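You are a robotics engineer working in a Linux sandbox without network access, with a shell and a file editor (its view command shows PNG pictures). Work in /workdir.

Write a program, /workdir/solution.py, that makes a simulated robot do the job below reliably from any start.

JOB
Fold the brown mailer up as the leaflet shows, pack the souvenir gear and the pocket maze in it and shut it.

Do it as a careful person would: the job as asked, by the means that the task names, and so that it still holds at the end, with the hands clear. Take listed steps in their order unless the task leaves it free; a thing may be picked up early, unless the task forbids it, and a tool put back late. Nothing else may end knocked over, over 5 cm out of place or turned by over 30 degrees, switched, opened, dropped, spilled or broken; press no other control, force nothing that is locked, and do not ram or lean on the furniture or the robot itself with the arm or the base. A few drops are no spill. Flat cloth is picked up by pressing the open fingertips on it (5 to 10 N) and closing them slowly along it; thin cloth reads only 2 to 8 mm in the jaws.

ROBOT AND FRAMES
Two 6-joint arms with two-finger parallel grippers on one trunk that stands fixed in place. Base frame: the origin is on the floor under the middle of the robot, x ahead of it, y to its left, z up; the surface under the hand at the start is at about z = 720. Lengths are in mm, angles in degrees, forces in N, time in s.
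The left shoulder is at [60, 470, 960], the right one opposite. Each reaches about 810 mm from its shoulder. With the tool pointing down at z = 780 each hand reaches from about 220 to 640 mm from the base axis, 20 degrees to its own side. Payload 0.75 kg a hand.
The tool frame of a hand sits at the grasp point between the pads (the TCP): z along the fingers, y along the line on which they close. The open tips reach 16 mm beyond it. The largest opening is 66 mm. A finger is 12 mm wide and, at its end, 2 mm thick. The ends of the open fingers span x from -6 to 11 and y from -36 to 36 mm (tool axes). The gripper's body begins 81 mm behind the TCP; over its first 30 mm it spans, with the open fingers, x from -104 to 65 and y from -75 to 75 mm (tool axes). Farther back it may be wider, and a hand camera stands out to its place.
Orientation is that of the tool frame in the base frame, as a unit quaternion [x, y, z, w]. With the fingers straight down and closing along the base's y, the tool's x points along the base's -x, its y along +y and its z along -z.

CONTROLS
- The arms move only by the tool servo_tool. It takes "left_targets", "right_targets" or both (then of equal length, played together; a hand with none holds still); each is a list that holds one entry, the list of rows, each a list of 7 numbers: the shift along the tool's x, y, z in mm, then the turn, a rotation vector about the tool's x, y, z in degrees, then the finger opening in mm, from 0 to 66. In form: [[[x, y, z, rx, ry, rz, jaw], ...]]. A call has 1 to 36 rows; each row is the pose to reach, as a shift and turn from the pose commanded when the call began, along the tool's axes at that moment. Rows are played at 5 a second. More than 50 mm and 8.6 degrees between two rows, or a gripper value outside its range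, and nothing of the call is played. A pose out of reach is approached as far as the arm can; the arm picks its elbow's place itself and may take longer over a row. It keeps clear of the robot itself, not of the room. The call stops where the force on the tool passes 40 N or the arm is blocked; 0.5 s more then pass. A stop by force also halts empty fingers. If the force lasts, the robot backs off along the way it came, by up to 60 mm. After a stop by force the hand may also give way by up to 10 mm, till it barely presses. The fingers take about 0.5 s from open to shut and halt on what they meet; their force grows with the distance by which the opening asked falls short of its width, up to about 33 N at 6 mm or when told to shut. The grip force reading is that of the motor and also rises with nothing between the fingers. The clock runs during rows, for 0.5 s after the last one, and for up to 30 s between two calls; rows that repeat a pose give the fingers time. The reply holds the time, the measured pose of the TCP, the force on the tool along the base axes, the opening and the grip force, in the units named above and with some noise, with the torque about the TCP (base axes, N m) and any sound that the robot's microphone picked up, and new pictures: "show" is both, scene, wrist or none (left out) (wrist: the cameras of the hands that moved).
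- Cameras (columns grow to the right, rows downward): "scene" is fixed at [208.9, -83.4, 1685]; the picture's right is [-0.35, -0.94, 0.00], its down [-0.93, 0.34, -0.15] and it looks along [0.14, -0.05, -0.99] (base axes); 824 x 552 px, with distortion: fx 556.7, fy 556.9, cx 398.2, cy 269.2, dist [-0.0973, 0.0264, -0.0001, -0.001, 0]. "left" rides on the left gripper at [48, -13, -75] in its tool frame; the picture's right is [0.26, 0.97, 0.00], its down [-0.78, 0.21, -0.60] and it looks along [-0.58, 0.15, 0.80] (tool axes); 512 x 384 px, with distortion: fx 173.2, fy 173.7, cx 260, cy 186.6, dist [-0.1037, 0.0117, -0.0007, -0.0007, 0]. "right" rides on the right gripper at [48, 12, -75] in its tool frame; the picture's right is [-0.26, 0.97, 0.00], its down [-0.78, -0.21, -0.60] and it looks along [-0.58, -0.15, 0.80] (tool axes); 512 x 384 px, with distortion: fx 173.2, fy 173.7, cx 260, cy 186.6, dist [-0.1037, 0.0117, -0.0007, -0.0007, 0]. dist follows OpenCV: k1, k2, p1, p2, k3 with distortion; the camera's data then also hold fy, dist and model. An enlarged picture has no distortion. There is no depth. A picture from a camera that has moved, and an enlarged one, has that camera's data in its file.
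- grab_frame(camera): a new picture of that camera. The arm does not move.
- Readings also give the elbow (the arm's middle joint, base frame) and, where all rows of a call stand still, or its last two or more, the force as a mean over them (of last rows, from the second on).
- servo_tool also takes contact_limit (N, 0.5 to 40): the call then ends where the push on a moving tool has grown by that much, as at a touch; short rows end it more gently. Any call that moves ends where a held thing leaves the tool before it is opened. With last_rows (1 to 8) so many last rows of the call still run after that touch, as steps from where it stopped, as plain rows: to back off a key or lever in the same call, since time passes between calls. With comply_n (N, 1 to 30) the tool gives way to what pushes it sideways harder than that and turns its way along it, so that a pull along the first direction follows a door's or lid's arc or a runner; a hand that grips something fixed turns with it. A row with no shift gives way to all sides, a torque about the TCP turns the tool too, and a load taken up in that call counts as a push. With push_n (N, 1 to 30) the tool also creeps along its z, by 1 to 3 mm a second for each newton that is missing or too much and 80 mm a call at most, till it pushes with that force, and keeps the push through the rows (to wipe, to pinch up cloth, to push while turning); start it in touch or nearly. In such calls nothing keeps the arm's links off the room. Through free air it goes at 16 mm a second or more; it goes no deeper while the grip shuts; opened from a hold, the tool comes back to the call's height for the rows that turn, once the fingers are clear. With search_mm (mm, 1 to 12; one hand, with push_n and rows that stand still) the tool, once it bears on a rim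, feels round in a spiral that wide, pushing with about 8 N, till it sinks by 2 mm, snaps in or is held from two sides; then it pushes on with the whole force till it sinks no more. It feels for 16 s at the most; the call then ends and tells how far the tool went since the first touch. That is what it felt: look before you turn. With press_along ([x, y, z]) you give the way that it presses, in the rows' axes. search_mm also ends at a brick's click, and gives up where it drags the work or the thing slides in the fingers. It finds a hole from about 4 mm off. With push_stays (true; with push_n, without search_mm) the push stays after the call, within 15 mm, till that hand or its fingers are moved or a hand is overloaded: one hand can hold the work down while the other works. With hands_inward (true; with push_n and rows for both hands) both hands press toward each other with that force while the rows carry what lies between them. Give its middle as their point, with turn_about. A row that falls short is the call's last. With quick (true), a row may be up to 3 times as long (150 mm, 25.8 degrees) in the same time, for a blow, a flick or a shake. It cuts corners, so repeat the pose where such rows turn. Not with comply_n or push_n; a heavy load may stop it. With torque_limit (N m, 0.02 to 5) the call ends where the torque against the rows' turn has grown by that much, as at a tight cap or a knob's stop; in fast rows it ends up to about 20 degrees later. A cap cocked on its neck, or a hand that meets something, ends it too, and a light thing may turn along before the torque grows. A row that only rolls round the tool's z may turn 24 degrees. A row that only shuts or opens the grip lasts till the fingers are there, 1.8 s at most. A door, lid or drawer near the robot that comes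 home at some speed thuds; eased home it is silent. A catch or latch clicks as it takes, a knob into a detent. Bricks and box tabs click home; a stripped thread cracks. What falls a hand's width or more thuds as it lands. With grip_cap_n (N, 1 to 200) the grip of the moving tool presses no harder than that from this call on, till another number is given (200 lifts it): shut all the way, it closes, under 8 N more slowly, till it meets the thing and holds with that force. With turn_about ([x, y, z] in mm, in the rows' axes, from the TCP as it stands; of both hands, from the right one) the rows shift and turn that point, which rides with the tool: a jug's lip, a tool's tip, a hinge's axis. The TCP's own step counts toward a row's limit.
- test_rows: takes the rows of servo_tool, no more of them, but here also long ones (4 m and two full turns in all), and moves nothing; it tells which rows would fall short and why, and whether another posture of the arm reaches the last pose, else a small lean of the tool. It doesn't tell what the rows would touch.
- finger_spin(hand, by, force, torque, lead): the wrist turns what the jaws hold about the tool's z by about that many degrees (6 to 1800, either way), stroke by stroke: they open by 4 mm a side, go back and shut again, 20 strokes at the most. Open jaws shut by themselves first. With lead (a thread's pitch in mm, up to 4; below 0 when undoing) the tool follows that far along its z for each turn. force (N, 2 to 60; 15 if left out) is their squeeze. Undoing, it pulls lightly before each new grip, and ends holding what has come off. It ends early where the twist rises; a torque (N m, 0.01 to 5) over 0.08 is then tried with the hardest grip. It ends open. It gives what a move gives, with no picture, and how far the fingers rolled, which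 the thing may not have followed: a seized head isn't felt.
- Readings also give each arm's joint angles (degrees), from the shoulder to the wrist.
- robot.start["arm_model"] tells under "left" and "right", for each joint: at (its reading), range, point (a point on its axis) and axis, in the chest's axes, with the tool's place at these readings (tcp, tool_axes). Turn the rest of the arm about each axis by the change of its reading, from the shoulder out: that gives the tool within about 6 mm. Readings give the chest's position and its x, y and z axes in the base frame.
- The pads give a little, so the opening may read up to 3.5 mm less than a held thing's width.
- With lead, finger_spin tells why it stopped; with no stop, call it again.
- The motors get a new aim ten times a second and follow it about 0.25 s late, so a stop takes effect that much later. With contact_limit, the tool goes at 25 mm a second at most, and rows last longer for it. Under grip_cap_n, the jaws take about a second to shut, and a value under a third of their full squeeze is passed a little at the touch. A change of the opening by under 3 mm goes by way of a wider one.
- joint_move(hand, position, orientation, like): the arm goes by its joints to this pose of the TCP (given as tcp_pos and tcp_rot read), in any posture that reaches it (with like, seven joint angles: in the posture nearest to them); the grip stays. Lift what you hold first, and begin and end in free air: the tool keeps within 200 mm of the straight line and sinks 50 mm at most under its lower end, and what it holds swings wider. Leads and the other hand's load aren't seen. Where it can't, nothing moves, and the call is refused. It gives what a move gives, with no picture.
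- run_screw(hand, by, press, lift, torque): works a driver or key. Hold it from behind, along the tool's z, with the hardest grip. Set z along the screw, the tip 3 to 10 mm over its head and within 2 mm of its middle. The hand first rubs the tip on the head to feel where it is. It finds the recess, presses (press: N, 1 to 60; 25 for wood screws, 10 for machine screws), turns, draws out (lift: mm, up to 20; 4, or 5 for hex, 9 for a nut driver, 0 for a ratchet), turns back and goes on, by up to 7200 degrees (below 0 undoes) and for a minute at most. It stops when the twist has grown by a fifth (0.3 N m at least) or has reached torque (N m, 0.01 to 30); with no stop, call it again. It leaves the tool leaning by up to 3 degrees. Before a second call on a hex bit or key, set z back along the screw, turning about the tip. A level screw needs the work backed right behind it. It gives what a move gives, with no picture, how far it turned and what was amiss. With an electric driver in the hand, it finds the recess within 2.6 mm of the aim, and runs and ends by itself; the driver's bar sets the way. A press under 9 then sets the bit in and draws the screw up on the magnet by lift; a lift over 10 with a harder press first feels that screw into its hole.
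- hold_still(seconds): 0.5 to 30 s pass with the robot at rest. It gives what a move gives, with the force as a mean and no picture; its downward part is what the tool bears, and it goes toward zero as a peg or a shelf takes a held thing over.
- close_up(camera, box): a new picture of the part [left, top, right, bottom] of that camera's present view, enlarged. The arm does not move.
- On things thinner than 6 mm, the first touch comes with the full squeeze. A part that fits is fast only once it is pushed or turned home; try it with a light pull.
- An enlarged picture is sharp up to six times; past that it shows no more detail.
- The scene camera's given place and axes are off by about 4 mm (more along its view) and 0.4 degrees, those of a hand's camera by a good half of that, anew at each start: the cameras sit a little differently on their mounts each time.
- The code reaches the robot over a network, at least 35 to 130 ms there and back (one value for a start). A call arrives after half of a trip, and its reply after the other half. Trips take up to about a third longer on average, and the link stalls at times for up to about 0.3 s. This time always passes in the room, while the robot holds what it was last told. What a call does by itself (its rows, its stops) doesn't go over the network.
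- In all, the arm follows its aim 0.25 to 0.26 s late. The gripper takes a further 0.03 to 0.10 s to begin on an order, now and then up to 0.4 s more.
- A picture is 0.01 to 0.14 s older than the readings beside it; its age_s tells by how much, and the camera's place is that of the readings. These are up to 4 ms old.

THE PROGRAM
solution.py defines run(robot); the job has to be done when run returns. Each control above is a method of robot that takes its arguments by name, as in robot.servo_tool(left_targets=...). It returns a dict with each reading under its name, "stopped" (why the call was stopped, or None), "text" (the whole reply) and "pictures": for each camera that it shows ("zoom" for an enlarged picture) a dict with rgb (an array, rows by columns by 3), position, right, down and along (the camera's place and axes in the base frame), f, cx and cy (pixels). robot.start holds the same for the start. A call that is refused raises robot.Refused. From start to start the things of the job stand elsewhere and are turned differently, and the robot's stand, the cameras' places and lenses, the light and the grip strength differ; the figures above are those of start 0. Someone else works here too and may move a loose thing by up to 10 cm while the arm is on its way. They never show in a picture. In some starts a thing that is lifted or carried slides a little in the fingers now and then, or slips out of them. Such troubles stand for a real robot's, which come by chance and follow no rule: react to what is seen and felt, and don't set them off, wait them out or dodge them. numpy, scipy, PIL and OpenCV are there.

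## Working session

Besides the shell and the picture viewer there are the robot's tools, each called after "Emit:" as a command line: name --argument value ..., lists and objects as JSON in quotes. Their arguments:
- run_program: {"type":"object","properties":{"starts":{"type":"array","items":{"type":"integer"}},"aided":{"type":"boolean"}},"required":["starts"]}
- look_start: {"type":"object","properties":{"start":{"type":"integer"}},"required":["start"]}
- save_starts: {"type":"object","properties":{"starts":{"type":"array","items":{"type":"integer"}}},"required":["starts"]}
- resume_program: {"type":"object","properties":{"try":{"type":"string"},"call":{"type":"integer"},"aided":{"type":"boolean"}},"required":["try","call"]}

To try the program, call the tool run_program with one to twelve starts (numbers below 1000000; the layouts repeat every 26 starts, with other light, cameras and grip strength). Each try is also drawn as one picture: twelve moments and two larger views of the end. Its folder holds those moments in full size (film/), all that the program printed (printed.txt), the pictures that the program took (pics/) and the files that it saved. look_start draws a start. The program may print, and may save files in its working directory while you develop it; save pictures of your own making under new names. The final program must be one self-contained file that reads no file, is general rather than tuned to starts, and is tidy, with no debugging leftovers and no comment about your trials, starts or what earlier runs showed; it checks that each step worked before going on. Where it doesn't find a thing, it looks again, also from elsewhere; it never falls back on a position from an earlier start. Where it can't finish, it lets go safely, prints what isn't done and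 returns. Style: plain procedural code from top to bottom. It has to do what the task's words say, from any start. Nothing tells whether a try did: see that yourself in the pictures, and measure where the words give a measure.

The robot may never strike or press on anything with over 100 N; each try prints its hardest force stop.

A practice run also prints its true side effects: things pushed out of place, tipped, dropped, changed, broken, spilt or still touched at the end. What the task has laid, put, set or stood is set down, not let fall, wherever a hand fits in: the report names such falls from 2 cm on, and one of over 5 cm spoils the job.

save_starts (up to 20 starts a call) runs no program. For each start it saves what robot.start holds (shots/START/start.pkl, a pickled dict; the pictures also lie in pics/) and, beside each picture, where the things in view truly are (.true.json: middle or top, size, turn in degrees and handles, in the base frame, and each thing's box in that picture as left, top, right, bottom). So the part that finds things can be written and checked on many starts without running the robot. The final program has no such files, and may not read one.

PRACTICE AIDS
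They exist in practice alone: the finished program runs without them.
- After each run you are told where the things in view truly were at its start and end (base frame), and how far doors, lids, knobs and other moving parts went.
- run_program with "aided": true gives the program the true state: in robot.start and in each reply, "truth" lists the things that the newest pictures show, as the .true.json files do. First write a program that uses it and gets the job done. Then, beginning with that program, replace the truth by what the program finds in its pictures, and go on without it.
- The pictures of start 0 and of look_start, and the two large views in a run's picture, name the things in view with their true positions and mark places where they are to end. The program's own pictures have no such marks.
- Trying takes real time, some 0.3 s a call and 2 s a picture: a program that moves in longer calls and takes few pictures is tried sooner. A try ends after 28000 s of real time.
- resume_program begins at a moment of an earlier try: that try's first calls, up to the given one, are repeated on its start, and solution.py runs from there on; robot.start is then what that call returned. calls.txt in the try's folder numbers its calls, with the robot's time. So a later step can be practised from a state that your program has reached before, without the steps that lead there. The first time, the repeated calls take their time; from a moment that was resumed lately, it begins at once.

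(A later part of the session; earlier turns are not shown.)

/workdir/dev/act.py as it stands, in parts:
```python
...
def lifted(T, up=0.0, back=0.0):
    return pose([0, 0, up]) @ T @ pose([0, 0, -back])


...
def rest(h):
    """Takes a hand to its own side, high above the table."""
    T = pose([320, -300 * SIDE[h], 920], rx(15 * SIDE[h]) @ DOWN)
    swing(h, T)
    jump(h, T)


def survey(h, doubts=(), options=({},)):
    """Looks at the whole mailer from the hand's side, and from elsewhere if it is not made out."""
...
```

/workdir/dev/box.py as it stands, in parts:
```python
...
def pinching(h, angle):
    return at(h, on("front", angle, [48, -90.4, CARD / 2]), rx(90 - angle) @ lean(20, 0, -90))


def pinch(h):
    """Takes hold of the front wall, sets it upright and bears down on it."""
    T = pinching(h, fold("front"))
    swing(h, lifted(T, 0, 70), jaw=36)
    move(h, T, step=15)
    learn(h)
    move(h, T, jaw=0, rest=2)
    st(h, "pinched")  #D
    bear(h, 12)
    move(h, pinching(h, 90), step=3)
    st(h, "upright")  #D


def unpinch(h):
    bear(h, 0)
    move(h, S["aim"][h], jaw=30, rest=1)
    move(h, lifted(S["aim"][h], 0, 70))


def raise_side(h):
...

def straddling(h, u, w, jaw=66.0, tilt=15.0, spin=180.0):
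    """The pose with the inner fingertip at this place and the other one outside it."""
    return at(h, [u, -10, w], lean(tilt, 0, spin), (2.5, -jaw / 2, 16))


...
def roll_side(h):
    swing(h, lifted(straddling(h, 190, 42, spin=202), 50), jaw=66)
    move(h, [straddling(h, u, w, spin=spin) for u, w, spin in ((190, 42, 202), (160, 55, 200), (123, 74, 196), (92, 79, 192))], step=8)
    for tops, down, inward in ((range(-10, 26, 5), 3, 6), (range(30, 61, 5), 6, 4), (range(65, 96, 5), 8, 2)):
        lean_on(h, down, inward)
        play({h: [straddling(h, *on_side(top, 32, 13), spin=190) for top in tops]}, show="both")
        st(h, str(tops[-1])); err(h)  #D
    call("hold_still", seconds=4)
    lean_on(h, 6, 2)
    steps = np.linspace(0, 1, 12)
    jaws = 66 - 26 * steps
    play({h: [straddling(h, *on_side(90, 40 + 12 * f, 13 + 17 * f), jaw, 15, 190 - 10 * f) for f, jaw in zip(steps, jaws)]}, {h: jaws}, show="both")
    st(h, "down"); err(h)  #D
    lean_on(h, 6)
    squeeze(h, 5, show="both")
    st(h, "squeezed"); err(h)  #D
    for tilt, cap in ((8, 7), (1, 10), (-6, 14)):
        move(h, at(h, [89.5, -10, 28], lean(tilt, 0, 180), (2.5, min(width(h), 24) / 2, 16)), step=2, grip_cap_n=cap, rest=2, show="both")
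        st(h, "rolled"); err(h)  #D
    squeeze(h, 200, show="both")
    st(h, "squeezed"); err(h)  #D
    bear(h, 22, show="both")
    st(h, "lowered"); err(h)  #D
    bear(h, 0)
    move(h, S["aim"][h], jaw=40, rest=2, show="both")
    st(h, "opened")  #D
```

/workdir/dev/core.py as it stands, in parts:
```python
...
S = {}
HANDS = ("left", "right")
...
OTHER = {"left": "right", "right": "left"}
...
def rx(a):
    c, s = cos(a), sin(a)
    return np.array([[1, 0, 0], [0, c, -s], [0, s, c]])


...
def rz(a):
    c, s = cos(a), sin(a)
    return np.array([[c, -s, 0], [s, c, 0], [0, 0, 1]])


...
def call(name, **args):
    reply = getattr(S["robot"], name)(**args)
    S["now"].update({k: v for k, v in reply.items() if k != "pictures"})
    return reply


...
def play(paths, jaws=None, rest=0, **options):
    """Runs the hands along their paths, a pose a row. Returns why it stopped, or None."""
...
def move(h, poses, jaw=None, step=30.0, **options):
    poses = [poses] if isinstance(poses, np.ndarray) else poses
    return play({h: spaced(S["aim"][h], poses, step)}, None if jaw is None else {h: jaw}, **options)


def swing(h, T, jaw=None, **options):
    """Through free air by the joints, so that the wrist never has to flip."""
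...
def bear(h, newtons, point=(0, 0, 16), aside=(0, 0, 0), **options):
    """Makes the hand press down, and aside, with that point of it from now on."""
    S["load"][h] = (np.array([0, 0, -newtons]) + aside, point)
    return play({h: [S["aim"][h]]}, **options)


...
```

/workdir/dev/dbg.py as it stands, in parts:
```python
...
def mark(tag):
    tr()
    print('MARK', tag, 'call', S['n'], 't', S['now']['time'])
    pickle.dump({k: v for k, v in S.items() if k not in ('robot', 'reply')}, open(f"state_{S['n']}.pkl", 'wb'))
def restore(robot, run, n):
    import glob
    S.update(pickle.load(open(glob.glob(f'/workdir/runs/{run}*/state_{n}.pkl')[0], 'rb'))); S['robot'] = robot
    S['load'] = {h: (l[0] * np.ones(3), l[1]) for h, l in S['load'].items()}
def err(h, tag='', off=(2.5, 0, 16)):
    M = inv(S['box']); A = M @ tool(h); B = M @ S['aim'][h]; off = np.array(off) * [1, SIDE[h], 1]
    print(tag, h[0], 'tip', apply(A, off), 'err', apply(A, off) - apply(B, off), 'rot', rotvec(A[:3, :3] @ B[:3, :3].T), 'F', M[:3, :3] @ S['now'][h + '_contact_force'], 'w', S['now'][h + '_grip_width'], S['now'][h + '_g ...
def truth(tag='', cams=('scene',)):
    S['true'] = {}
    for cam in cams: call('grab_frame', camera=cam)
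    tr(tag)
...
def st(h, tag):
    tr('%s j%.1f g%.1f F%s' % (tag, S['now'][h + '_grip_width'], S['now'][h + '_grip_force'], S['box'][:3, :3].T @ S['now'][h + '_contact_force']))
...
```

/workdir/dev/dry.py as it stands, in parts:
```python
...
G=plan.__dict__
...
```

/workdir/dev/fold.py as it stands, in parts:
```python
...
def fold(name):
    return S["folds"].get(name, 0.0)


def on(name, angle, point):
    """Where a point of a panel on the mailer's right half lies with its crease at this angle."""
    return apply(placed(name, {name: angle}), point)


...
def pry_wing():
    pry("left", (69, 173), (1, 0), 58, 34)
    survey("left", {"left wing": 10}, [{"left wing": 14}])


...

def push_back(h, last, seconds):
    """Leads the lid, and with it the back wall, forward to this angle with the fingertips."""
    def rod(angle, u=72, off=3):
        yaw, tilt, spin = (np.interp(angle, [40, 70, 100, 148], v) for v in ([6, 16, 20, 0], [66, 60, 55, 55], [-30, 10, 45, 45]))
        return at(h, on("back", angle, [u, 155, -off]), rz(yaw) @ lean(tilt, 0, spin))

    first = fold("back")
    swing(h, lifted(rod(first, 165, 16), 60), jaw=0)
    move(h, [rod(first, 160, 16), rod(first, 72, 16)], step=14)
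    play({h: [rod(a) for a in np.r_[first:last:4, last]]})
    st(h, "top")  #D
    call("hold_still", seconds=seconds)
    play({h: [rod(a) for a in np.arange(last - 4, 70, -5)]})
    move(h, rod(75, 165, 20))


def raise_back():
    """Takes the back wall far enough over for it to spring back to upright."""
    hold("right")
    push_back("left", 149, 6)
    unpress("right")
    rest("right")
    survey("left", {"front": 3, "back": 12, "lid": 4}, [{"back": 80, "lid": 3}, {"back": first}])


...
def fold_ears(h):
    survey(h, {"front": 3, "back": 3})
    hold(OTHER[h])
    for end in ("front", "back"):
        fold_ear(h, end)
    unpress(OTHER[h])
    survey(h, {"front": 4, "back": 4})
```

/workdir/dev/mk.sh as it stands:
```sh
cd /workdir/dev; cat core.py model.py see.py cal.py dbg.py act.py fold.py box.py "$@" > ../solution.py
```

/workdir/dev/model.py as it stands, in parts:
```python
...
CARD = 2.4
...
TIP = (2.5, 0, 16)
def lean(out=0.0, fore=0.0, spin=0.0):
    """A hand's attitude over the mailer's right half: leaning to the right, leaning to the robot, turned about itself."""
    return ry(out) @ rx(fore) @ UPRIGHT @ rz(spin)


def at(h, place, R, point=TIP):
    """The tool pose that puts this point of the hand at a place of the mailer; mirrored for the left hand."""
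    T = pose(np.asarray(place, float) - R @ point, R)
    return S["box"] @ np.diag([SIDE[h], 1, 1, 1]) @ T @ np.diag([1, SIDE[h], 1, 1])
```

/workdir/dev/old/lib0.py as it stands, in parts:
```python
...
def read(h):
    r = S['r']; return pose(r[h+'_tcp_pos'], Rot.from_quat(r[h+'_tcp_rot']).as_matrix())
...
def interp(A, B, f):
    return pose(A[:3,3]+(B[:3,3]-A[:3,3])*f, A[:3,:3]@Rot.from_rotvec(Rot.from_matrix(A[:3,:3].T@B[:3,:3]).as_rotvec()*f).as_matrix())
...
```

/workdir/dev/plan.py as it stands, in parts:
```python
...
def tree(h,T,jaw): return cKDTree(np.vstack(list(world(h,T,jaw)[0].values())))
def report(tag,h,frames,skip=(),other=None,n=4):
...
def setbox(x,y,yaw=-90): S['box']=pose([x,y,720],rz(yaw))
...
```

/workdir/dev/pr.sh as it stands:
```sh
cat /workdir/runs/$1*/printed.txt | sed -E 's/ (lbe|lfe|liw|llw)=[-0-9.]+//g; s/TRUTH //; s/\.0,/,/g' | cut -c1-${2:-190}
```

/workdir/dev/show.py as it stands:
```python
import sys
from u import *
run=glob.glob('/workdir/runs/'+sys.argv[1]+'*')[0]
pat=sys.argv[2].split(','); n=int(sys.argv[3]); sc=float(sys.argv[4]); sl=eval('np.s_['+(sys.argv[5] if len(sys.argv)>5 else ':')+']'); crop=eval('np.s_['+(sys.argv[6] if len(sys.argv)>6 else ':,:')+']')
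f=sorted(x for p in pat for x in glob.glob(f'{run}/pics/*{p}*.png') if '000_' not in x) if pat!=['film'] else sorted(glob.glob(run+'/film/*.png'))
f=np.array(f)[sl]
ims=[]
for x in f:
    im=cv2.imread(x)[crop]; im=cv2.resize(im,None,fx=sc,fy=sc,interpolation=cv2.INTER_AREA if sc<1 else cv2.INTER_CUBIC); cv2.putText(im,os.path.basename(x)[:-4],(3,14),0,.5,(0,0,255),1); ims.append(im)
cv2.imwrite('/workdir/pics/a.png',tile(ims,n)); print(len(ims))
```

```bash
cd /workdir/dev
python3 - <<'E'
import re
s=open('fold.py').read()
s=s.replace("""(np.interp(angle, [40, 70, 100, 148], v) for v in ([6, 16, 20, 0], [66, 60, 55, 55], [-30, 10, 45, 45]))""","""(np.interp(angle, [40, 70, 100, 148, 168], v) for v in ([6, 16, 20, 0, 0], [66, 60, 55, 55, 45], [-30, 10, 45, 45, 45]))""")
s=s.replace("""    st(h, "top")  #D
    call("hold_still", seconds=seconds)""","""    truth("top", ("scene", h))  #D
    call("hold_still", seconds=seconds)""")
s=s.replace("""push_back("left", 149, 6)""","""push_back("left", 166, 10)""")
s=s.replace("""survey("left", {"front": 3, "back": 12, "lid": 4}, [{"back": 80, "lid": 3}, {"back": first}])""","""survey("left", {"front": 8, "back": 12, "lid": 4}, [{"back": 88, "lid": 3, "front": 76}, {}])""")
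open('fold.py','w').write(s)
s=open('box.py').read()
s=s.replace("""def straddling(h, u, w, jaw=66.0, tilt=15.0, spin=180.0):""","""def straddling(h, u, w, jaw=66.0, tilt=15.0, spin=180.0, fore=8.0):""")
s=s.replace("""at(h, [u, -10, w], lean(tilt, 0, spin), (2.5, -jaw / 2, 16))""","""at(h, [u, -23, w], lean(tilt, fore, spin), (2.5, -jaw / 2, 16))""")
s=s.replace("""straddling(h, 190, 42, spin=202), 50)""","""straddling(h, 190, 42, spin=202, fore=0), 50)""")
s=s.replace("""[straddling(h, u, w, spin=spin) for u, w, spin in ((190, 42, 202), (160, 55, 200), (123, 74, 196), (92, 79, 192))]""","""[straddling(h, u, w, spin=spin, fore=fore) for u, w, spin, fore in ((190, 42, 202, 0), (160, 55, 200, 2), (123, 74, 196, 5), (92, 79, 192, 8))]""")
s=s.replace("""at(h, [89.5, -10, 28], lean(tilt, 0, 180)""","""at(h, [89.5, -23, 28], lean(tilt, 8, 180)""")
open('box.py','w').write(s)
E
cat > r2.py <<'E'


def run(robot):
    restore(robot, '044', 296)
    try:
        raise_back(); truth('back', ('scene', 'left'))
        mark("walls")  #D
        for h in HANDS:
            fold_ears(h)
        for h in HANDS:
            rest(h)
        truth('end', ('scene', 'left', 'right'))
        mark("ears")  #D
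        h = 'right'
        pinch('left')
        raise_side(h); truth('raised', ('scene', 'right'))
        push_back(h, 92, 3); truth('pushed', ('scene', 'right'))
        mark('ready')
        roll_side('right')
        move(h, S['aim'][h], jaw=66); move(h, lifted(S['aim'][h], 70)); truth('lifted', ('scene', 'right', 'left'))
        mark('rolled')
    except Failed as failure:
        print("Not done:", failure)
E
sh mk.sh r2.py; ls ../runs/044*/; sed -n 290,298p ../runs/044*/calls.txt | cut -c1-120
```

```text
calls.txt
film
film.png
pics
printed.txt
solution.py
state_296.pkl
state_312.pkl
state_363.pkl
290 486.1 s servo_tool
291 487.1 s servo_tool
292 488.9 s servo_tool
293 491.2 s servo_tool
294 492.1 s joint_move
295 495.6 s servo_tool
296 495.7 s grab_frame
297 498.6 s servo_tool
298 499.8 s servo_tool
```

Emit:
resume_program --try "044" --call 296 --aided true

```text
refused: try: one of 038_start23, 039_start23, 040_start23, 041_start23, 042_start23, 043_start23, 044_start23, 045_start23, 046_start23, 047_start23, 048_start23, 049_start23
```

Emit:
resume_program --try "044_start23" --call 296 --aided true

```text
start 23: the program ran to its end; ended at 768 s after 116 calls; force stops 0; side effects: none; picture: runs/050_start23/film.png
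truly, at the start (base frame, mm): brown mailer middle [297.0, -27.0, 721.0], turned -95.0 degrees; souvenir gear middle [378.0, -250.0, 728.0], turned -75.0 degrees; brown mailer inside top [301.0, -27.0, 723.0], turned -95.0 degrees; pocket maze middle [591.0, -198.0, 728.0], turned 14.0 degrees; brown mailer left outer wall middle [308.0, 91.0, 721.0], turned to -0.0 degrees (shut 90.0, open 0.0); brown mailer left back ear middle [387.0, 73.0, 721.0], turned to 0.0 degrees (shut 90.0, open 0.0); brown mailer left wall top middle [311.0, 123.0, 721.0], turned to 0.0 degrees (shut 90.0, open 0.0); brown mailer left inner wall middle [314.0, 156.0, 721.0], turned to 0.0 degrees (shut 90.0, open 0.0); brown mailer back wall middle [379.0, -34.0, 721.0], turned to -0.0 degrees (shut 90.0, open 0.0); brown mailer left front ear middle [227.0, 88.0, 721.0], turned to -0.0 degrees (shut 90.0, open 0.0); brown mailer left lid wing middle [468.0, 56.0, 721.0], turned to 0.0 degrees (shut 90.0, open 0.0); brown mailer front wall middle [216.0, -19.0, 721.0], turned to 0.0 degrees (shut 90.0, open 0.0); brown mailer lid middle [459.0, -42.0, 721.0], turned to -0.0 degrees (shut 90.0, open 0.0); brown mailer right lid wing middle [450.0, -140.0, 721.0], turned to 0.0 degrees (shut 90.0, open 0.0); brown mailer right back ear middle [367.0, -142.0, 721.0], turned to 0.0 degrees (shut 90.0, open 0.0); brown mailer right inner wall middle [280.0, -209.0, 721.0], turned to 0.0 degrees (shut 90.0, open 0.0)
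truly, at the end (base frame, mm): brown mailer middle [353.0, 135.0, 722.0], turned -85.0 degrees; souvenir gear middle [505.0, -63.0, 728.0], turned -66.0 degrees; brown mailer inside top [357.0, 136.0, 723.0], turned -85.0 degrees; pocket maze middle [490.0, -128.0, 728.0], turned 25.0 degrees; brown mailer front wall middle [287.0, 130.0, 748.0], turned to 63.2 degrees (shut 90.0, open 0.0); brown mailer right front ear middle [315.0, 45.0, 757.0], turned to 83.9 degrees (shut 90.0, open 0.0); brown mailer right inner wall middle [368.0, -47.0, 726.0], turned to 10.6 degrees (shut 90.0, open 0.0); brown mailer right wall top middle [365.0, -15.0, 722.0], turned to -1.3 degrees (shut 90.0, open 0.0); brown mailer right back ear middle [396.0, 49.0, 754.0], turned to 78.7 degrees (shut 90.0, open 0.0); brown mailer lid middle [415.0, 141.0, 830.0], turned to 14.2 degrees (shut 90.0, open 0.0); brown mailer right lid wing middle [423.0, 42.0, 831.0], turned to 0.0 degrees (shut 90.0, open 0.0); brown mailer left front ear middle [301.0, 219.0, 757.0], turned to 83.8 degrees (shut 90.0, open 0.0); brown mailer right outer wall middle [363.0, 18.0, 722.0], turned to -0.2 degrees (shut 90.0, open 0.0); brown mailer back wall middle [411.0, 140.0, 751.0], turned to 78.3 degrees (shut 90.0, open 0.0); brown mailer tuck flap middle [411.0, 140.0, 907.0], turned to 0.3 degrees (shut 90.0, open 0.0); brown mailer left back ear middle [381.0, 227.0, 754.0], turned to 78.4 degrees (shut 90.0, open 0.0)
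truly, parts that move: brown mailer left outer wall turns from 90 (shut) to 0 (open) degrees: -0 at the start, -0.1 to 2.3 on the way, 2.3 at the end; brown mailer left back ear turns from 90 (shut) to 0 (open) degrees: 0 at the start, -27.4 to 135.7 on the way, 78.4 at the end; brown mailer left wall top turns from 90 (shut) to 0 (open) degrees: 0 at the start, -0.7 to 1.3 on the way, 1.3 at the end; brown mailer left inner wall turns from 90 (shut) to 0 (open) degrees: 0 at the start, 0 to 12.9 on the way, 12.7 at the end; brown mailer back wall turns from 90 (shut) to 0 (open) degrees: -0 at the start, -0 to 89.3 on the way, 78.3 at the end; brown mailer left front ear turns from 90 (shut) to 0 (open) degrees: -0 at the start, -1 to 144.4 on the way, 83.8 at the end; brown mailer left lid wing turns from 90 (shut) to 0 (open) degrees: 0 at the start, 0 to 17 on the way, 11.1 at the end; brown mailer front wall turns from 90 (shut) to 0 (open) degrees: 0 at the start, 0 to 82.2 on the way, 63.2 at the end
5.0 0 bw=78.3 fw=63.2 lbe=78.4 lfe=83.8 llw=11.1 l=14.2 rbe=78.7 rfe=83.9 riw=14.6
 r tip [100.6 -32.1  49.8] err [-0.1 -3.4 -5.5] rot [-0.3 -0.4  0. ] F [ 7.8 -4.3  2.3] w 66.3 0.1
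95 j66.3 g0.0 F[-2.5  2.2  3.2] TRUTH [353.0, 137.0, 721.0] -85.0 0 bw=78.3 fw=63.2 lbe=78.4 lfe=83.8 llw=11.1 l=14.2 rbe=78.7 rfe=83.9 riw=14.6
 r tip [104.2 -33.8  35. ] err [ 2.5 -5.1 -8.7] rot [-0.7 -0.8  0.4] F [-2.5  2.2  3.2] w 66.3 0.0
down j40.0 g0.1 F[ 6.2 -5.2  1.9] TRUTH [353.0, 137.0, 721.0] -85.0 0 bw=78.3 fw=63.2 lbe=78.4 lfe=83.8 llw=11.1 l=14.2 rbe=78.7 rfe=83.9 riw=14.6
 r tip [ 83.2 -26.8  25.2] err [ 1.7 -3.8 -7. ] rot [-0.6 -0.7  0.5] F [ 6.2 -5.2  1.9] w 40.0 0.1
squeezed j0.0 g11.9 F[ 3.1 -2.   3.4] TRUTH [353.0, 137.0, 721.0] -85.0 0 bw=78.3 fw=63.2 lbe=78.4 lfe=83.8 llw=11.1 l=14.2 rbe=78.7 rfe=83.9 riw=14.6
 r tip [ 81.9 -26.5  25.5] err [ 0.4 -3.5 -6.7] rot [-0.1 -0.8  0.6] F [ 3.1 -2.   3.4] w 0.0 11.9
rolled j0.0 g12.8 F[ 7.7 -4.4  2. ] TRUTH [353.0, 137.0, 721.0] -85.0 0 bw=78.3 fw=63.2 lbe=78.4 lfe=83.8 llw=11.1 l=14.2 rbe=78.7 rfe=83.9 riw=14.6
 r tip [ 92.  -26.8  20.1] err [ 2.5 -3.8 -7.9] rot [-0.5 -0.7  0. ] F [ 7.7 -4.4  2. ] w 0.0 12.8
rolled j0.0 g12.4 F[ 9.1 -4.2  2. ] TRUTH [353.0, 137.0, 721.0] -85.0 0 bw=78.3 fw=63.2 lbe=78.4 lfe=83.8 llw=11.1 l=14.2 rbe=78.7 rfe=83.9 riw=14.6
 r tip [ 91.2 -26.9  20. ] err [ 1.7 -3.9 -8. ] rot [-0.4 -0.4  0.1] F [ 9.1 -4.2  2. ] w 0.0 12.4
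rolled j0.0 g12.3 F[10.  -4.6  1.5] TRUTH [353.0, 137.0, 721.0] -85.0 0 bw=78.3 fw=63.2 lbe=78.4 lfe=83.8 llw=11.1 l=14.2 rbe=78.7 rfe=83.9 riw=14.6
 r tip [ 91.  -27.4  19.9] err [ 1.5 -4.4 -8.1] rot [-0.4 -0.6  0.2] F [10.  -4.6  1.5] w 0.0 12.3
squeezed j0.0 g12.5 F[ 9.5 -4.3  2. ] TRUTH [353.0, 137.0, 721.0] -85.0 0 bw=78.3 fw=63.2 lbe=78.4 lfe=83.8 llw=11.1 l=14.2 rbe=78.7 rfe=83.9 riw=14.6
 r tip [ 90.6 -27.3  20.1] err [ 1.1 -4.3 -7.9] rot [-0.4 -0.7  0.2] F [ 9.5 -4.3  2. ] w 0.0 12.5
lowered j0.0 g12.7 F[-0.5 -0.3  2.5] TRUTH [353.0, 136.0, 722.0] -85.0 0 bw=78.3 fw=63.2 lbe=78.4 lfe=83.8 llw=11.1 l=14.2 rbe=78.7 rfe=83.9 riw=7.4 rwt=-2.9
 r tip [ 96.2 -30.6   6.2] err [  6.7  -7.6 -21.8] rot [-1.2 -2.   0.1] F [-0.5 -0.3  2.5] w 0.0 12.7
opened j40.0 g0.0 F[-10.1   4.7  -3.5] TRUTH [353.0, 135.0, 722.0] -85.0 0 bw=78.3 fw=63.2 lbe=78.4 lfe=83.8 llw=11.1 l=14.2 rbe=78.7 rfe=83.9 riw=10.6
lifted TRUTH [353.0, 135.0, 722.0] -85.0 0 bw=78.3 fw=63.2 lbe=78.4 lfe=83.8 llw=11.1 l=14.2 rbe=78.7 rfe=83.9 riw=10.6
 TRUTH None None None 
MARK rolled call 412 t 767.4
```

```bash
cd /workdir/dev; sh pr.sh 050 | head -24; python3 show.py 050 film 4 0.5
```

```text
top [362, 28, 721.0] -91.0 0 l=34.1 rbe=-12.7 riw=12.9
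  fit left 0.86 0.60 [359.7  28.9] -91.2 moved [-0.5 -0.9] f=55.4 b=84.0 l=21.5
survey [362, 28, 722.0] -91.0 0 bw=89.2 fw=55.9 l=15.3 rbe=-12.4 riw=12.9
back [362, 28, 722.0] -91.0 0 bw=89.2 fw=55.9 l=15.3 riw=12.9
 None None None 
MARK walls call 316 t 544.2
  fit left 0.89 [359.2  28.9] -91.3 moved [ 0.  -0.6] f=55.4 b=84.0
survey [362, 28, 722.0] -91.0 0 bw=89.2 fw=55.9 l=15.3 riw=12.9
top j0.2 g16.1 F[-5.3 -4.2  4.5] [363, 30, 721.0] -91.0 0 bw=87.2 fw=66.5 rbe=-12.4 riw=12.9
top j0.2 g17.0 F[-5.2 -4.9  4.4] [363, 30, 721.0] -90.0 0 bw=82.7 fw=62.2 rbe=-12.4 riw=12.9
  fit left 0.92 [360.2  29.8] -91.3 moved [-1.  1.] f=62.7 b=76.9
survey [363, 30, 722.0] -91.0 0 bw=82.2 fw=62.2 rbe=-12.4 riw=12.9
  fit right 0.91 [360.1  27.7] -90.9 moved [ 2.1 -0. ] f=61.7 b=77.0
survey [363, 30, 722.0] -91.0 0 rbe=-12.4 riw=12.9
top j0.0 g16.6 F[ 6.9 -5.4  3.9] [363, 30, 721.0] -90.0 0 bw=82.2 fw=67.4 rbe=-12.3 rfe=143.4 riw=12.9
top j0.0 g16.5 F[ 7.5 -5.2  3.6] [363, 30, 721.0] -90.0 0 bw=79.2 fw=63.5 rbe=134.1 rfe=84.1 riw=12.9
  fit right 0.92 [360.9  28.5] -90.6 moved [-0.8  0.7] f=63.0 b=73.0
survey [363, 30, 722.0] -90.0 0 bw=78.5 fw=63.5 rbe=78.8 rfe=84.1 riw=12.9
end [363, 30, 722.0] -90.0 0 rfe=84.1 riw=12.9
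 None None None 
MARK ears call 367 t 680.2
TEXT 369 ["left hand out of reach, approached as far as the arm can: row 2 (row 2: the arm would meet the robot's body; short by 4.0 mm and 0.0 degrees)"]
pinched j0.0 g16.3 F[-6.4 -4.2  6.1] [363, 30, 722.0] -90.0 0 bw=78.5 fw=63.5 l=14.7 rbe=78.8 rfe=84.1 riw=12.9
TEXT 371 ["left hand out of reach, approached as far as the arm can: row 1 (row 1: the arm would meet the robot's body; short by 15.0 mm and 2.0 degrees)"]
12
```

View /workdir/pics/a.png

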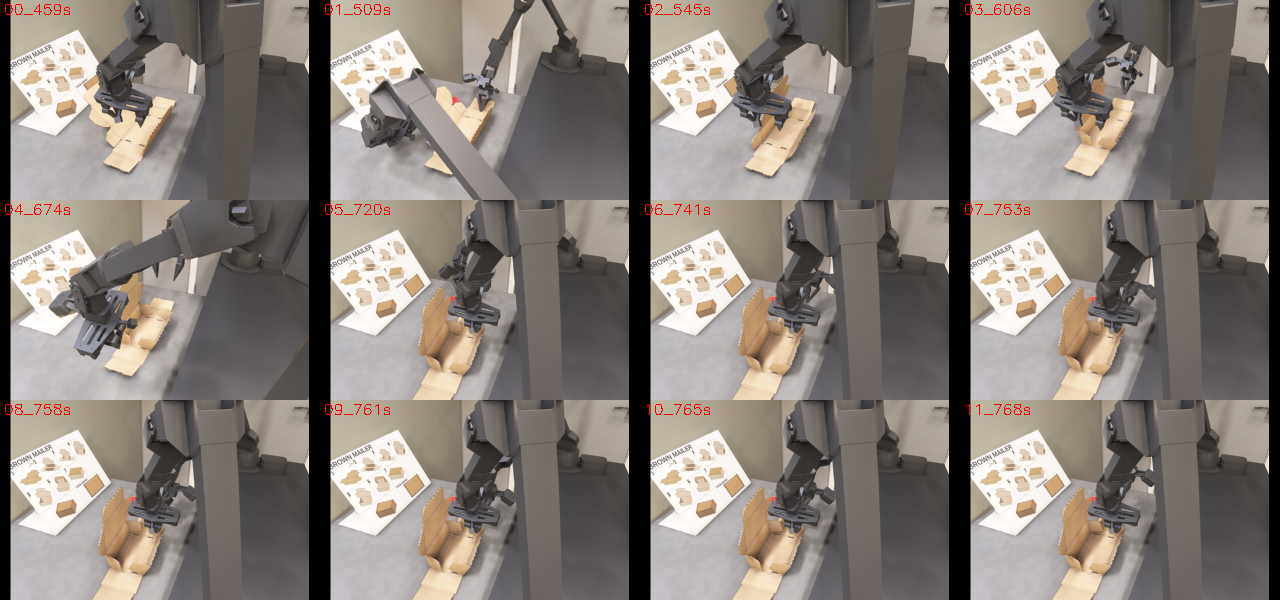

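```bash
cd /workdir/dev; python3 - <<'E'
s=open('fold.py').read()
a=s.index("def push_back"); b=s.index("def raise_back")
s=s[:a]+'''def push_back(h, last, seconds):
    """Leads the lid, and with it the back wall, forward to this angle with the fingertips; past upright they work on the wall itself."""
    def rod(angle, u=72, off=3):
        yaw, tilt, spin = (np.interp(angle, [40, 70, 100, 148], v) for v in ([6, 16, 20, 0], [66, 60, 55, 45], [-30, 10, 45, 45]))
        return at(h, on("back", angle, [u, np.interp(angle, [95, 135], [155, 103]), -off]), rz(yaw) @ lean(tilt, 0, spin))

    first = fold("back")
    swing(h, lifted(rod(first, 165, 16), 60), jaw=0)
    move(h, [rod(first, 160, 16), rod(first, 72, 16)], step=14)
    play({h: [rod(a) for a in np.r_[first:last:3, last]]})
    if last > 135:
        err(h)  #D
        bear(h, 5)
    truth("top", ("scene", h)); err(h)  #D
    call("hold_still", seconds=seconds)
    S["load"][h] = (np.zeros(3), TIP)
    play({h: [rod(a) for a in np.arange(last - 4, 70, -4)]})
    move(h, rod(75, 165, 20))


'''+s[b:]
s=s.replace('push_back("left", 166, 10)','push_back("left", 153, 8)')
open('fold.py','w').write(s)
s=open('box.py').read()
s=s.replace("rx(90 - angle) @ lean(20, 0, -90)","rx(min(90 - angle, 12)) @ lean(20, 0, -90)")
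s=s.replace('''    swing(h, lifted(T, 0, 70), jaw=36)''','''    swing(h, lifted(T, 70), jaw=44)''')
open('box.py','w').write(s)
E
cat > p11.py <<'E'
from dry import *
g=lambda n:G[n]
F=lambda a:{'back':a,'front':np.interp(a,[148,155],[82,72]),'left wing':14,'left inner':14,'right inner':14,'left back ear':np.interp(a,[138,153],[0,-27]),'right back ear':np.interp(a,[138,153],[0,-27])}
def rod(h,angle, u=72, off=3):
        yaw, tilt, spin = (np.interp(angle, [40, 70, 100, 148], v) for v in ([6, 16, 20, 0], [66, 60, 55, 45], [-30, 10, 45, 45]))
        return at(h, g('on')("back", angle, [u, np.interp(angle, [95, 135], [155, 103]), -off]), rz(yaw) @ lean(tilt, 0, spin))
for b in ((355,30,-90),(367,18,-94),(343,42,-86)):
    setbox(*b); o=tree('right',at('right',[138,-5,CARD],lean(42)),0)
    for r in (range(90,120,4),range(120,140,4),range(140,156,3)):
        report('go','left',[(rod('left',a),0,F(a)) for a in r],skip=('lid','back'),other=o)
        report('  ','left',[(rod('left',a),0,F(a)) for a in r],skip=(),other=o,n=6)
E
python3 p11.py | cut -c1-170
```

```text
go tip-left wing 0; finger-tuck 25; cam-lid 46; cam-tuck 48; | q3 [ 93. 106.] q4 [69. 76.] q5min 50.0 q6 [-3.  3.]
   tip-left wing 0; tip-lid 0; tip-back 10; tip-left back ear 12; finger-tuck 25; cam-tuck 48; | q3 [ 93. 106.] q4 [69. 76.] q5min 50.0 q6 [-3.  3.]
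go tip-left wing 0; rail-left inner 38; d405-table 45; cam-lid 47; | q3 [107. 110.] q4 [77. 84.] q5min 41.0 q6 [3. 0.]
   tip-left wing 0; tip-lid 0; tip-back 0; finger-left back ear 4; tip-left back ear 5; rail-left inner 38; | q3 [107. 110.] q4 [77. 84.] q5min 41.0 q6 [3. 0.]
go tip-left wing 2; rail-left inner 31; d405-table 39; rail-left front ear 39; | q3 [111. 114.] q4 [86. 92.] q5min 35.0 q6 [-0. -3.]
   finger-left back ear 0; tip-back 1; tip-lid 2; tip-left wing 2; tip-left back ear 4; rail-left inner 31; | q3 [111. 114.] q4 [86. 92.] q5min 35.0 q6 [-0. -3.]
go tip-left wing 0; finger-tuck 25; q2 45; cam-lid 46; | q3 [83. 97.] q4 [65. 70.] q5min 54.0 q6 [1. 8.]
   tip-left wing 0; tip-lid 0; tip-back 10; tip-left back ear 12; finger-tuck 25; q2 45; | q3 [83. 97.] q4 [65. 70.] q5min 54.0 q6 [1. 8.]
go tip-left wing 0; rail-left inner 38; d405-table 45; cam-lid 47; | q3 [ 98. 102.] q4 [70. 76.] q5min 44.0 q6 [8. 6.]
   tip-left wing 0; tip-lid 0; tip-back 0; finger-left back ear 4; tip-left back ear 5; rail-left inner 38; | q3 [ 98. 102.] q4 [70. 76.] q5min 44.0 q6 [8. 6.]
go tip-left wing 2; rail-left inner 31; d405-table 39; rail-left front ear 39; | q3 [104. 107.] q4 [77. 82.] q5min 38.0 q6 [6. 5.]
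   finger-left back ear 0; tip-back 1; tip-lid 2; tip-left wing 2; tip-left back ear 4; rail-left inner 31; | q3 [104. 107.] q4 [77. 82.] q5min 38.0 q6 [6. 5.]
go tip-left wing 0; finger-tuck 25; cam-lid 46; cam-tuck 48; | q3 [103. 114.] q4 [73. 83.] q5min 47.0 q6 [-8. -3.]
   tip-left wing 0; tip-lid 0; tip-back 10; tip-left back ear 12; finger-tuck 25; cam-tuck 48; | q3 [103. 114.] q4 [73. 83.] q5min 47.0 q6 [-8. -3.]
go tip-left wing 0; rail-left inner 38; d405-table 45; q5 46; | q3 [115. 118.] q4 [84. 93.] q5min 39.0 q6 [-3. -7.]
   tip-left wing 0; tip-lid 0; tip-back 0; finger-left back ear 4; tip-left back ear 5; rail-left inner 38; | q3 [115. 118.] q4 [84. 93.] q5min 39.0 q6 [-3. -7.]
go tip-left wing 2; rail-left inner 31; q5 39; d405-table 39; | q3 [119. 121.] q4 [ 96. 103.] q5min 34.0 q6 [ -7. -11.]
   finger-left back ear 0; tip-back 1; tip-lid 2; tip-left wing 2; tip-left back ear 4; rail-left inner 31; | q3 [119. 121.] q4 [ 96. 103.] q5min 34.0 q6 [ -7. -11.]
```

```bash
cd /workdir/dev; sed -i 's/def rod(angle, u=72, off=3)/def rod(angle, u=66, off=3)/; s/rod(first, 72, 16)/rod(first, 66, 16)/' fold.py
cat > r2.py <<'E'


def run(robot):
    restore(robot, '044', 296)
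    try:
        raise_back(); truth('back', ('scene', 'left'))
        mark("walls")  #D
        for h in HANDS:
            fold_ears(h)
        truth('end', ('scene', 'left', 'right'))
        mark("ears")  #D
        for h in HANDS:
            rest(h)
            pinch(OTHER[h])
            S['folds']['front'] = 90
            survey(h, {'front': 2, 'back': 4})
            raise_side(h)
            survey(h, {'back': 4, f'{h} outer': 10}, [{f'{h} outer': 50}, {}])
            if h == 'left':
                unpinch('right')
        h = 'right'
        push_back(h, 92, 3); truth('pushed', ('scene', 'right'))
        mark('ready')
        roll_side('right')
        move(h, S['aim'][h], jaw=66); move(h, lifted(S['aim'][h], 70)); truth('lifted', ('scene', 'right', 'left'))
        mark('rolled')
    except Failed as failure:
        print("Not done:", failure)
E
sh mk.sh r2.py
```

```text
(no output)
```

Emit:
resume_program --try "044_start23" --call 296 --aided true

```text
start 23: the program ran to its end; ended at 824 s after 140 calls; force stops 0; side effects: mailer front is still touched; picture: runs/051_start23/film.png
truly, at the start (base frame, mm): brown mailer middle [297.0, -27.0, 721.0], turned -95.0 degrees; souvenir gear middle [378.0, -250.0, 728.0], turned -75.0 degrees; brown mailer inside top [301.0, -27.0, 723.0], turned -95.0 degrees; pocket maze middle [591.0, -198.0, 728.0], turned 14.0 degrees; brown mailer left outer wall middle [308.0, 91.0, 721.0], turned to -0.0 degrees (shut 90.0, open 0.0); brown mailer left back ear middle [387.0, 73.0, 721.0], turned to 0.0 degrees (shut 90.0, open 0.0); brown mailer left wall top middle [311.0, 123.0, 721.0], turned to 0.0 degrees (shut 90.0, open 0.0); brown mailer left inner wall middle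 [314.0, 156.0, 721.0], turned to 0.0 degrees (shut 90.0, open 0.0); brown mailer back wall middle [379.0, -34.0, 721.0], turned to -0.0 degrees (shut 90.0, open 0.0); brown mailer left front ear middle [227.0, 88.0, 721.0], turned to -0.0 degrees (shut 90.0, open 0.0); brown mailer left lid wing middle [468.0, 56.0, 721.0], turned to 0.0 degrees (shut 90.0, open 0.0); brown mailer front wall middle [216.0, -19.0, 721.0], turned to 0.0 degrees (shut 90.0, open 0.0); brown mailer lid middle [459.0, -42.0, 721.0], turned to -0.0 degrees (shut 90.0, open 0.0); brown mailer right lid wing middle [450.0, -140.0, 721.0], turned to 0.0 degrees (shut 90.0, open 0.0); brown mailer right back ear middle [367.0, -142.0, 721.0], turned to 0.0 degrees (shut 90.0, open 0.0); brown mailer right inner wall middle [280.0, -209.0, 721.0], turned to 0.0 degrees (shut 90.0, open 0.0)
truly, at the end (base frame, mm): brown mailer middle [358.0, 29.0, 723.0], turned -92.0 degrees; brown mailer inside top [362.0, 29.0, 724.0], turned -92.0 degrees; brown mailer right inner wall middle [356.0, -66.0, 785.0], turned to 55.6 degrees (shut 90.0, open 0.0); brown mailer left front ear middle [331.0, 117.0, 751.0], turned to 84.0 degrees (shut 90.0, open 0.0); brown mailer right front ear middle [326.0, -57.0, 752.0], turned to 85.5 degrees (shut 90.0, open 0.0); brown mailer front wall middle [305.0, 31.0, 753.0], turned to 88.8 degrees (shut 90.0, open 0.0); brown mailer right wall top middle [355.0, -94.0, 773.0], turned to 54.6 degrees (shut 90.0, open 0.0); brown mailer right outer wall middle [355.0, -77.0, 746.0], turned to 51.7 degrees (shut 90.0, open 0.0); brown mailer left outer wall middle [361.0, 140.0, 742.0], turned to 41.6 degrees (shut 90.0, open 0.0); brown mailer right back ear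 middle [390.0, -60.0, 753.0], turned to 80.8 degrees (shut 90.0, open 0.0); brown mailer left back ear middle [394.0, 117.0, 752.0], turned to 80.6 degrees (shut 90.0, open 0.0); brown mailer left wall top middle [362.0, 164.0, 764.0], turned to 1.2 degrees (shut 90.0, open 0.0); brown mailer right lid wing middle [422.0, -71.0, 832.0], turned to 1.4 degrees (shut 90.0, open 0.0); brown mailer left inner wall middle [363.0, 182.0, 790.0], turned to 15.4 degrees (shut 90.0, open 0.0); brown mailer back wall middle [415.0, 28.0, 751.0], turned to 82.8 degrees (shut 90.0, open 0.0); brown mailer lid middle [425.0, 28.0, 831.0], turned to 1.1 degrees (shut 90.0, open 0.0)
truly, parts that move: brown mailer left outer wall turns from 90 (shut) to 0 (open) degrees: -0 at the start, -0.1 to 86 on the way, 41.6 at the end; brown mailer left back ear turns from 90 (shut) to 0 (open) degrees: 0 at the start, -17.1 to 138.7 on the way, 80.6 at the end; brown mailer left wall top turns from 90 (shut) to 0 (open) degrees: 0 at the start, 0 to 8.6 on the way, 1.2 at the end; brown mailer left inner wall turns from 90 (shut) to 0 (open) degrees: 0 at the start, 0 to 27.1 on the way, 15.4 at the end; brown mailer back wall turns from 90 (shut) to 0 (open) degrees: -0 at the start, -0 to 142.9 on the way, 82.8 at the end; brown mailer left front ear turns from 90 (shut) to 0 (open) degrees: -0 at the start, -1 to 139 on the way, 84 at the end; brown mailer left lid wing turns from 90 (shut) to 0 (open) degrees: 0 at the start, 0 to 17.2 on the way, 14.8 at the end; brown mailer front wall turns from 90 (shut) to 0 (open) degrees: 0 at the start, 0 to 91.1 on the way, 88.8 at the end
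4 lbe=80.6 lfe=84.6 liw=15.5 llw=14.8 low=41.6 rbe=89.8 rfe=89.8 riw=46.6 row=90.3 rwt=77.8
 r tip [ 99.5 -28.3  44.5] err [-2.2  0.4  0.8] rot [ 0.   0.2 -0.1] F [-4.9  2.7  9.6] w 65.7 0.1
down j40.0 g0.5 F[ 8.1 -4.2  4. ] TRUTH [358.0, 31.0, 721.0] -92.0 0 bw=84.0 fw=89.4 lbe=80.6 lfe=84.7 liw=15.5 llw=14.8 low=41.6 rbe=89.2 rfe=89.3 riw=53.5 row=88.4 rwt=92.2
 r tip [ 81.5 -26.4  27.6] err [ 0.  -3.4 -4.6] rot [ 0.1 -0.5  0.6] F [ 8.1 -4.2  4. ] w 40.0 0.5
squeezed j19.7 g3.5 F[ 3.8 -2.2  4.2] TRUTH [357.0, 30.0, 721.0] -92.0 0 bw=84.2 fw=89.5 lbe=80.6 lfe=84.8 liw=15.4 llw=14.8 low=41.6 rbe=89.4 rfe=89.4 riw=70.0 row=89.0 rwt=92.7
 r tip [ 81.7 -27.3  26.5] err [ 0.2 -4.3 -5.7] rot [-0.3 -0.7  0.9] F [ 3.8 -2.2  4.2] w 19.7 3.5
rolled j19.7 g6.4 F[10.  -6.1  7.4] TRUTH [357.0, 30.0, 721.0] -92.0 0 bw=84.3 fw=89.5 lbe=80.6 lfe=84.8 liw=15.4 llw=14.8 low=41.6 rbe=89.3 rfe=89.4 riw=70.0 row=89.0 rwt=92.7
 r tip [ 81.2 -27.2  25.6] err [ 1.5 -4.2 -3.8] rot [-0.3 -0.2 -0.5] F [10.  -6.1  7.4] w 19.7 6.4
rolled j19.9 g9.6 F[ 9.8 -5.6  7. ] TRUTH [358.0, 30.0, 721.0] -92.0 0 bw=84.3 fw=89.5 lbe=80.6 lfe=84.8 liw=15.4 llw=14.8 low=41.6 rbe=89.3 rfe=89.4 riw=70.0 row=89.0 rwt=92.7
 r tip [ 80.8 -26.8  24.2] err [ 1.1 -3.8 -4. ] rot [-0.3 -0.3 -0.4] F [ 9.8 -5.6  7. ] w 19.9 9.6
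rolled j21.3 g13.1 F[13.  -6.3  7.8] TRUTH [358.0, 31.0, 721.0] -91.0 0 bw=84.3 fw=89.5 lbe=80.6 lfe=84.8 liw=15.4 llw=14.8 low=41.6 rbe=90.0 rfe=90.0 riw=75.0 row=90.4 rwt=87.8
 r tip [ 80.2 -25.9  24.8] err [ 0.6 -2.9 -2.1] rot [ 0.  -0.2 -0.7] F [13.  -6.3  7.8] w 21.3 13.1
squeezed j20.7 g20.3 F[12.2 -5.1  9. ] TRUTH [358.0, 31.0, 721.0] -91.0 0 bw=84.3 fw=89.5 lbe=80.6 lfe=84.8 liw=15.4 llw=14.8 low=41.6 rbe=90.0 rfe=90.0 riw=76.0 row=90.4 rwt=87.0
 r tip [ 80.2 -25.9  24.7] err [ 0.6 -2.9 -2.2] rot [-0.  -0.4 -0.7] F [12.2 -5.1  9. ] w 20.7 20.3
lowered j20.7 g20.2 F[-1.2 -0.6 25.9] TRUTH [358.0, 31.0, 721.0] -91.0 0 bw=84.3 fw=89.5 lbe=80.6 lfe=84.8 liw=15.4 llw=14.8 low=41.6 rbe=90.0 rfe=90.0 riw=76.0 row=90.4 rwt=87.0
 r tip [ 80.1 -25.7  24.6] err [ 0.5 -2.7 -2.3] rot [-0.  -0.4 -0.7] F [-1.2 -0.6 25.9] w 20.7 20.2
opened j40.2 g0.3 F[ 4.2 -2.4 -2.9] TRUTH [360.0, 33.0, 721.0] -90.0 0 bw=84.3 fw=89.5 lbe=80.6 lfe=84.8 liw=15.4 llw=14.8 low=41.6 rbe=88.9 rfe=89.2 riw=76.4 row=87.0 rwt=69.7
lifted TRUTH [358.0, 29.0, 723.0] -92.0 1 bw=82.8 fw=88.8 lbe=80.6 lfe=84.0 liw=15.4 low=41.6 rbe=80.8 rfe=85.5 riw=55.6 row=51.7 rwt=54.6
 TRUTH None None None 
MARK rolled call 436 t 823.5
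```

```bash
cd /workdir/dev; sh pr.sh 051 | head -48 | sed 's/ low=41.6//'; python3 show.py 051 right 4 0.62 -12:-1
```

```text
 l tip [-64.7  17.1  35.3] err [1.3 7.9 7.4] rot [ 0.2 -0.8  1.2] F [-0.7  5.3  8.6] w 0.0 15.8
top [362, 29, 721.0] -91.0 0 bw=140.9 rbe=-8.0 riw=12.9
 l tip [-64.8  16.2  32.8] err [1.2 7.  4.9] rot [ 0.3 -0.8  1.2] F [0.5 4.4 9.7] w 0.0 15.5
  fit left 0.92 0.61 [360.8  28.8] -91.2 moved [-0.5  0.1] f=80.3 b=81.0 l=4.6
survey [362, 29, 722.0] -90.0 0 bw=83.2 fw=82.1 rbe=-6.5 riw=12.9
back [362, 29, 722.0] -90.0 0 bw=83.2 fw=82.1 riw=12.9
 None None None 
MARK walls call 318 t 546.2
  fit left 0.90 [360.9  28.8] -91.2 moved [-0.   0.2] f=80.3 b=81.2
survey [362, 29, 722.0] -90.0 0 bw=83.2 fw=82.1 riw=12.9
top j0.0 g16.5 F[-3.8 -4.5  3.9] [363, 30, 721.0] -91.0 0 bw=83.2 fw=76.2 rbe=-6.5 riw=12.9
top j0.0 g16.7 F[-4.7 -4.7  3.1] [363, 30, 721.0] -90.0 0 bw=78.8 fw=76.2 rbe=-6.5 riw=12.9
  fit left 0.96 [361.9  30. ] -91.1 moved [-1.2  0.9] f=75.0 b=75.0
survey [363, 30, 722.0] -90.0 0 bw=77.4 fw=76.2 rbe=-6.5 riw=12.9
  fit right 0.92 [362.   28.4] -90.6 moved [1.6 0.2] f=74.4 b=75.3
survey [363, 30, 722.0] -90.0 0 rbe=-6.5 riw=12.9
top j0.0 g16.0 F[ 6.9 -5.3  3.9] [363, 30, 721.0] -90.0 0 bw=77.3 fw=75.3 rbe=-6.4 rfe=139.6 riw=12.9
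top j0.0 g16.2 F[ 7.2 -4.9  4.2] [363, 30, 721.0] -90.0 0 bw=77.1 fw=75.2 rbe=137.4 rfe=81.9 riw=12.9
  fit right 0.92 [363.4  28.5] -90.8 moved [-0.1  1.4] f=73.8 b=73.9
survey [363, 30, 722.0] -90.0 0 bw=76.0 fw=75.2 rbe=80.8 rfe=81.9 riw=12.9
end [363, 30, 722.0] -90.0 0 rbe=80.8 rfe=81.9 riw=12.9
 None None None 
MARK ears call 365 t 672.0
pinched j2.5 g21.5 F[1.5 0.  4.1] [363, 30, 721.0] -90.0 0 bw=76.0 fw=76.2 rbe=80.8 rfe=81.9 riw=12.9
upright j2.5 g21.0 F[ 5.9 -4.8 12.6] [363, 30, 721.0] -90.0 0 bw=76.0 fw=90.1 rbe=80.8 rfe=81.9 riw=12.9
  fit left 0.82 [358.8  30.8] -92.3 moved [-2.3 -4.6] f=92.4 b=71.7
survey [363, 30, 721.0] -90.0 0 bw=76.0 fw=90.8 rbe=80.8 rfe=81.9 riw=12.9
  fit left 0.79 0.76 [358.9  31.2] -92.5 moved [-0.4  0.1] b=71.6 lo=45.6
survey [364, 30, 721.0] -90.0 0 bw=76.0 fw=90.9 low=49.0 rbe=80.7 rfe=81.8 riw=12.9
pinched j2.1 g21.2 F[-0.  -1.6 -6. ] [362, 27, 723.0] -92.0 1 bw=75.2 fw=90.5 low=43.4 rbe=80.7 rfe=81.8 riw=12.9
upright j2.1 g21.1 F[3.6 6.1 4.7] [361, 30, 722.0] -92.0 0 bw=75.2 fw=89.8 low=43.3 rbe=80.7 rfe=81.8
  fit right 0.89 [359.3  28.5] -91.9 moved [2.7 0.5] f=89.8 b=72.6
survey [361, 30, 721.0] -92.0 0 bw=75.2 fw=89.1 low=43.3 rbe=80.7 rfe=81.8
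  fit right 0.88 0.70 [359.4  30.2] -91.5 moved [-1.7  0. ] b=71.8 ro=46.0
survey [360, 31, 721.0] -92.0 0 bw=75.2 fw=88.9 low=43.3 rbe=80.8 rfe=84.9 riw=15.5 row=49.3
top [359, 31, 723.0] -92.0 1 bw=91.5 fw=90.5 l=2.6 rbe=87.1 riw=15.5 rlw=4.8 row=43.6
 r tip [ 66.3  52.7 102.1] err [ 0.3 -0.3 -1.7] rot [-0.3  0.   0. ] F [-5.2 10.3 -4.6] w 0.0 16.9
pushed [359, 31, 721.0] -92.0 0 bw=83.9 fw=89.3 rbe=80.8 riw=15.5
 None None None 
MARK ready call 416 t 780.3
25 j65.2 g0.1 F[11.8 -4.4  4.7] [359, 31, 721.0] -92.0 0 bw=81.1 fw=89.4 rbe=90.7 rfe=90.2 riw=29.9 row=90.5 rwt=29.9
 r tip [106.9 -28.1  64.2] err [ 0.4  0.5 -1.1] rot [-0.  -0.  -0.3] F [11.8 -4.4  4.7] w 65.2 0.1
60 j65.9 g0.1 F[ 9.  -3.6  6.3] [359, 31, 721.0] -92.0 0 bw=81.1 fw=89.4 rbe=90.2 rfe=90.1 riw=30.6 row=90.4 rwt=65.5
 r tip [101.9 -28.   53.6] err [ 1.2  0.6 -1.6] rot [-0.  -0.1 -0.1] F [ 9.  -3.6  6.3] w 65.9 0.1
95 j65.7 g0.1 F[-4.9  2.7  9.6] [359, 31, 721.0] -92.0 0 bw=81.8 fw=89.4 rbe=89.8 rfe=89.8 riw=46.6 row=90.3 rwt=77.8
 r tip [ 99.5 -28.3  44.5] err [-2.2  0.4  0.8] rot [ 0.   0.2 -0.1] F [-4.9  2.7  9.6] w 65.7 0.1
down j40.0 g0.5 F[ 8.1 -4.2  4. ] [358, 31, 721.0] -92.0 0 bw=84.0 fw=89.4 rbe=89.2 rfe=89.3 riw=53.5 row=88.4 rwt=92.2
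 r tip [ 81.5 -26.4  27.6] err [ 0.  -3.4 -4.6] rot [ 0.1 -0.5  0.6] F [ 8.1 -4.2  4. ] w 40.0 0.5
11
```

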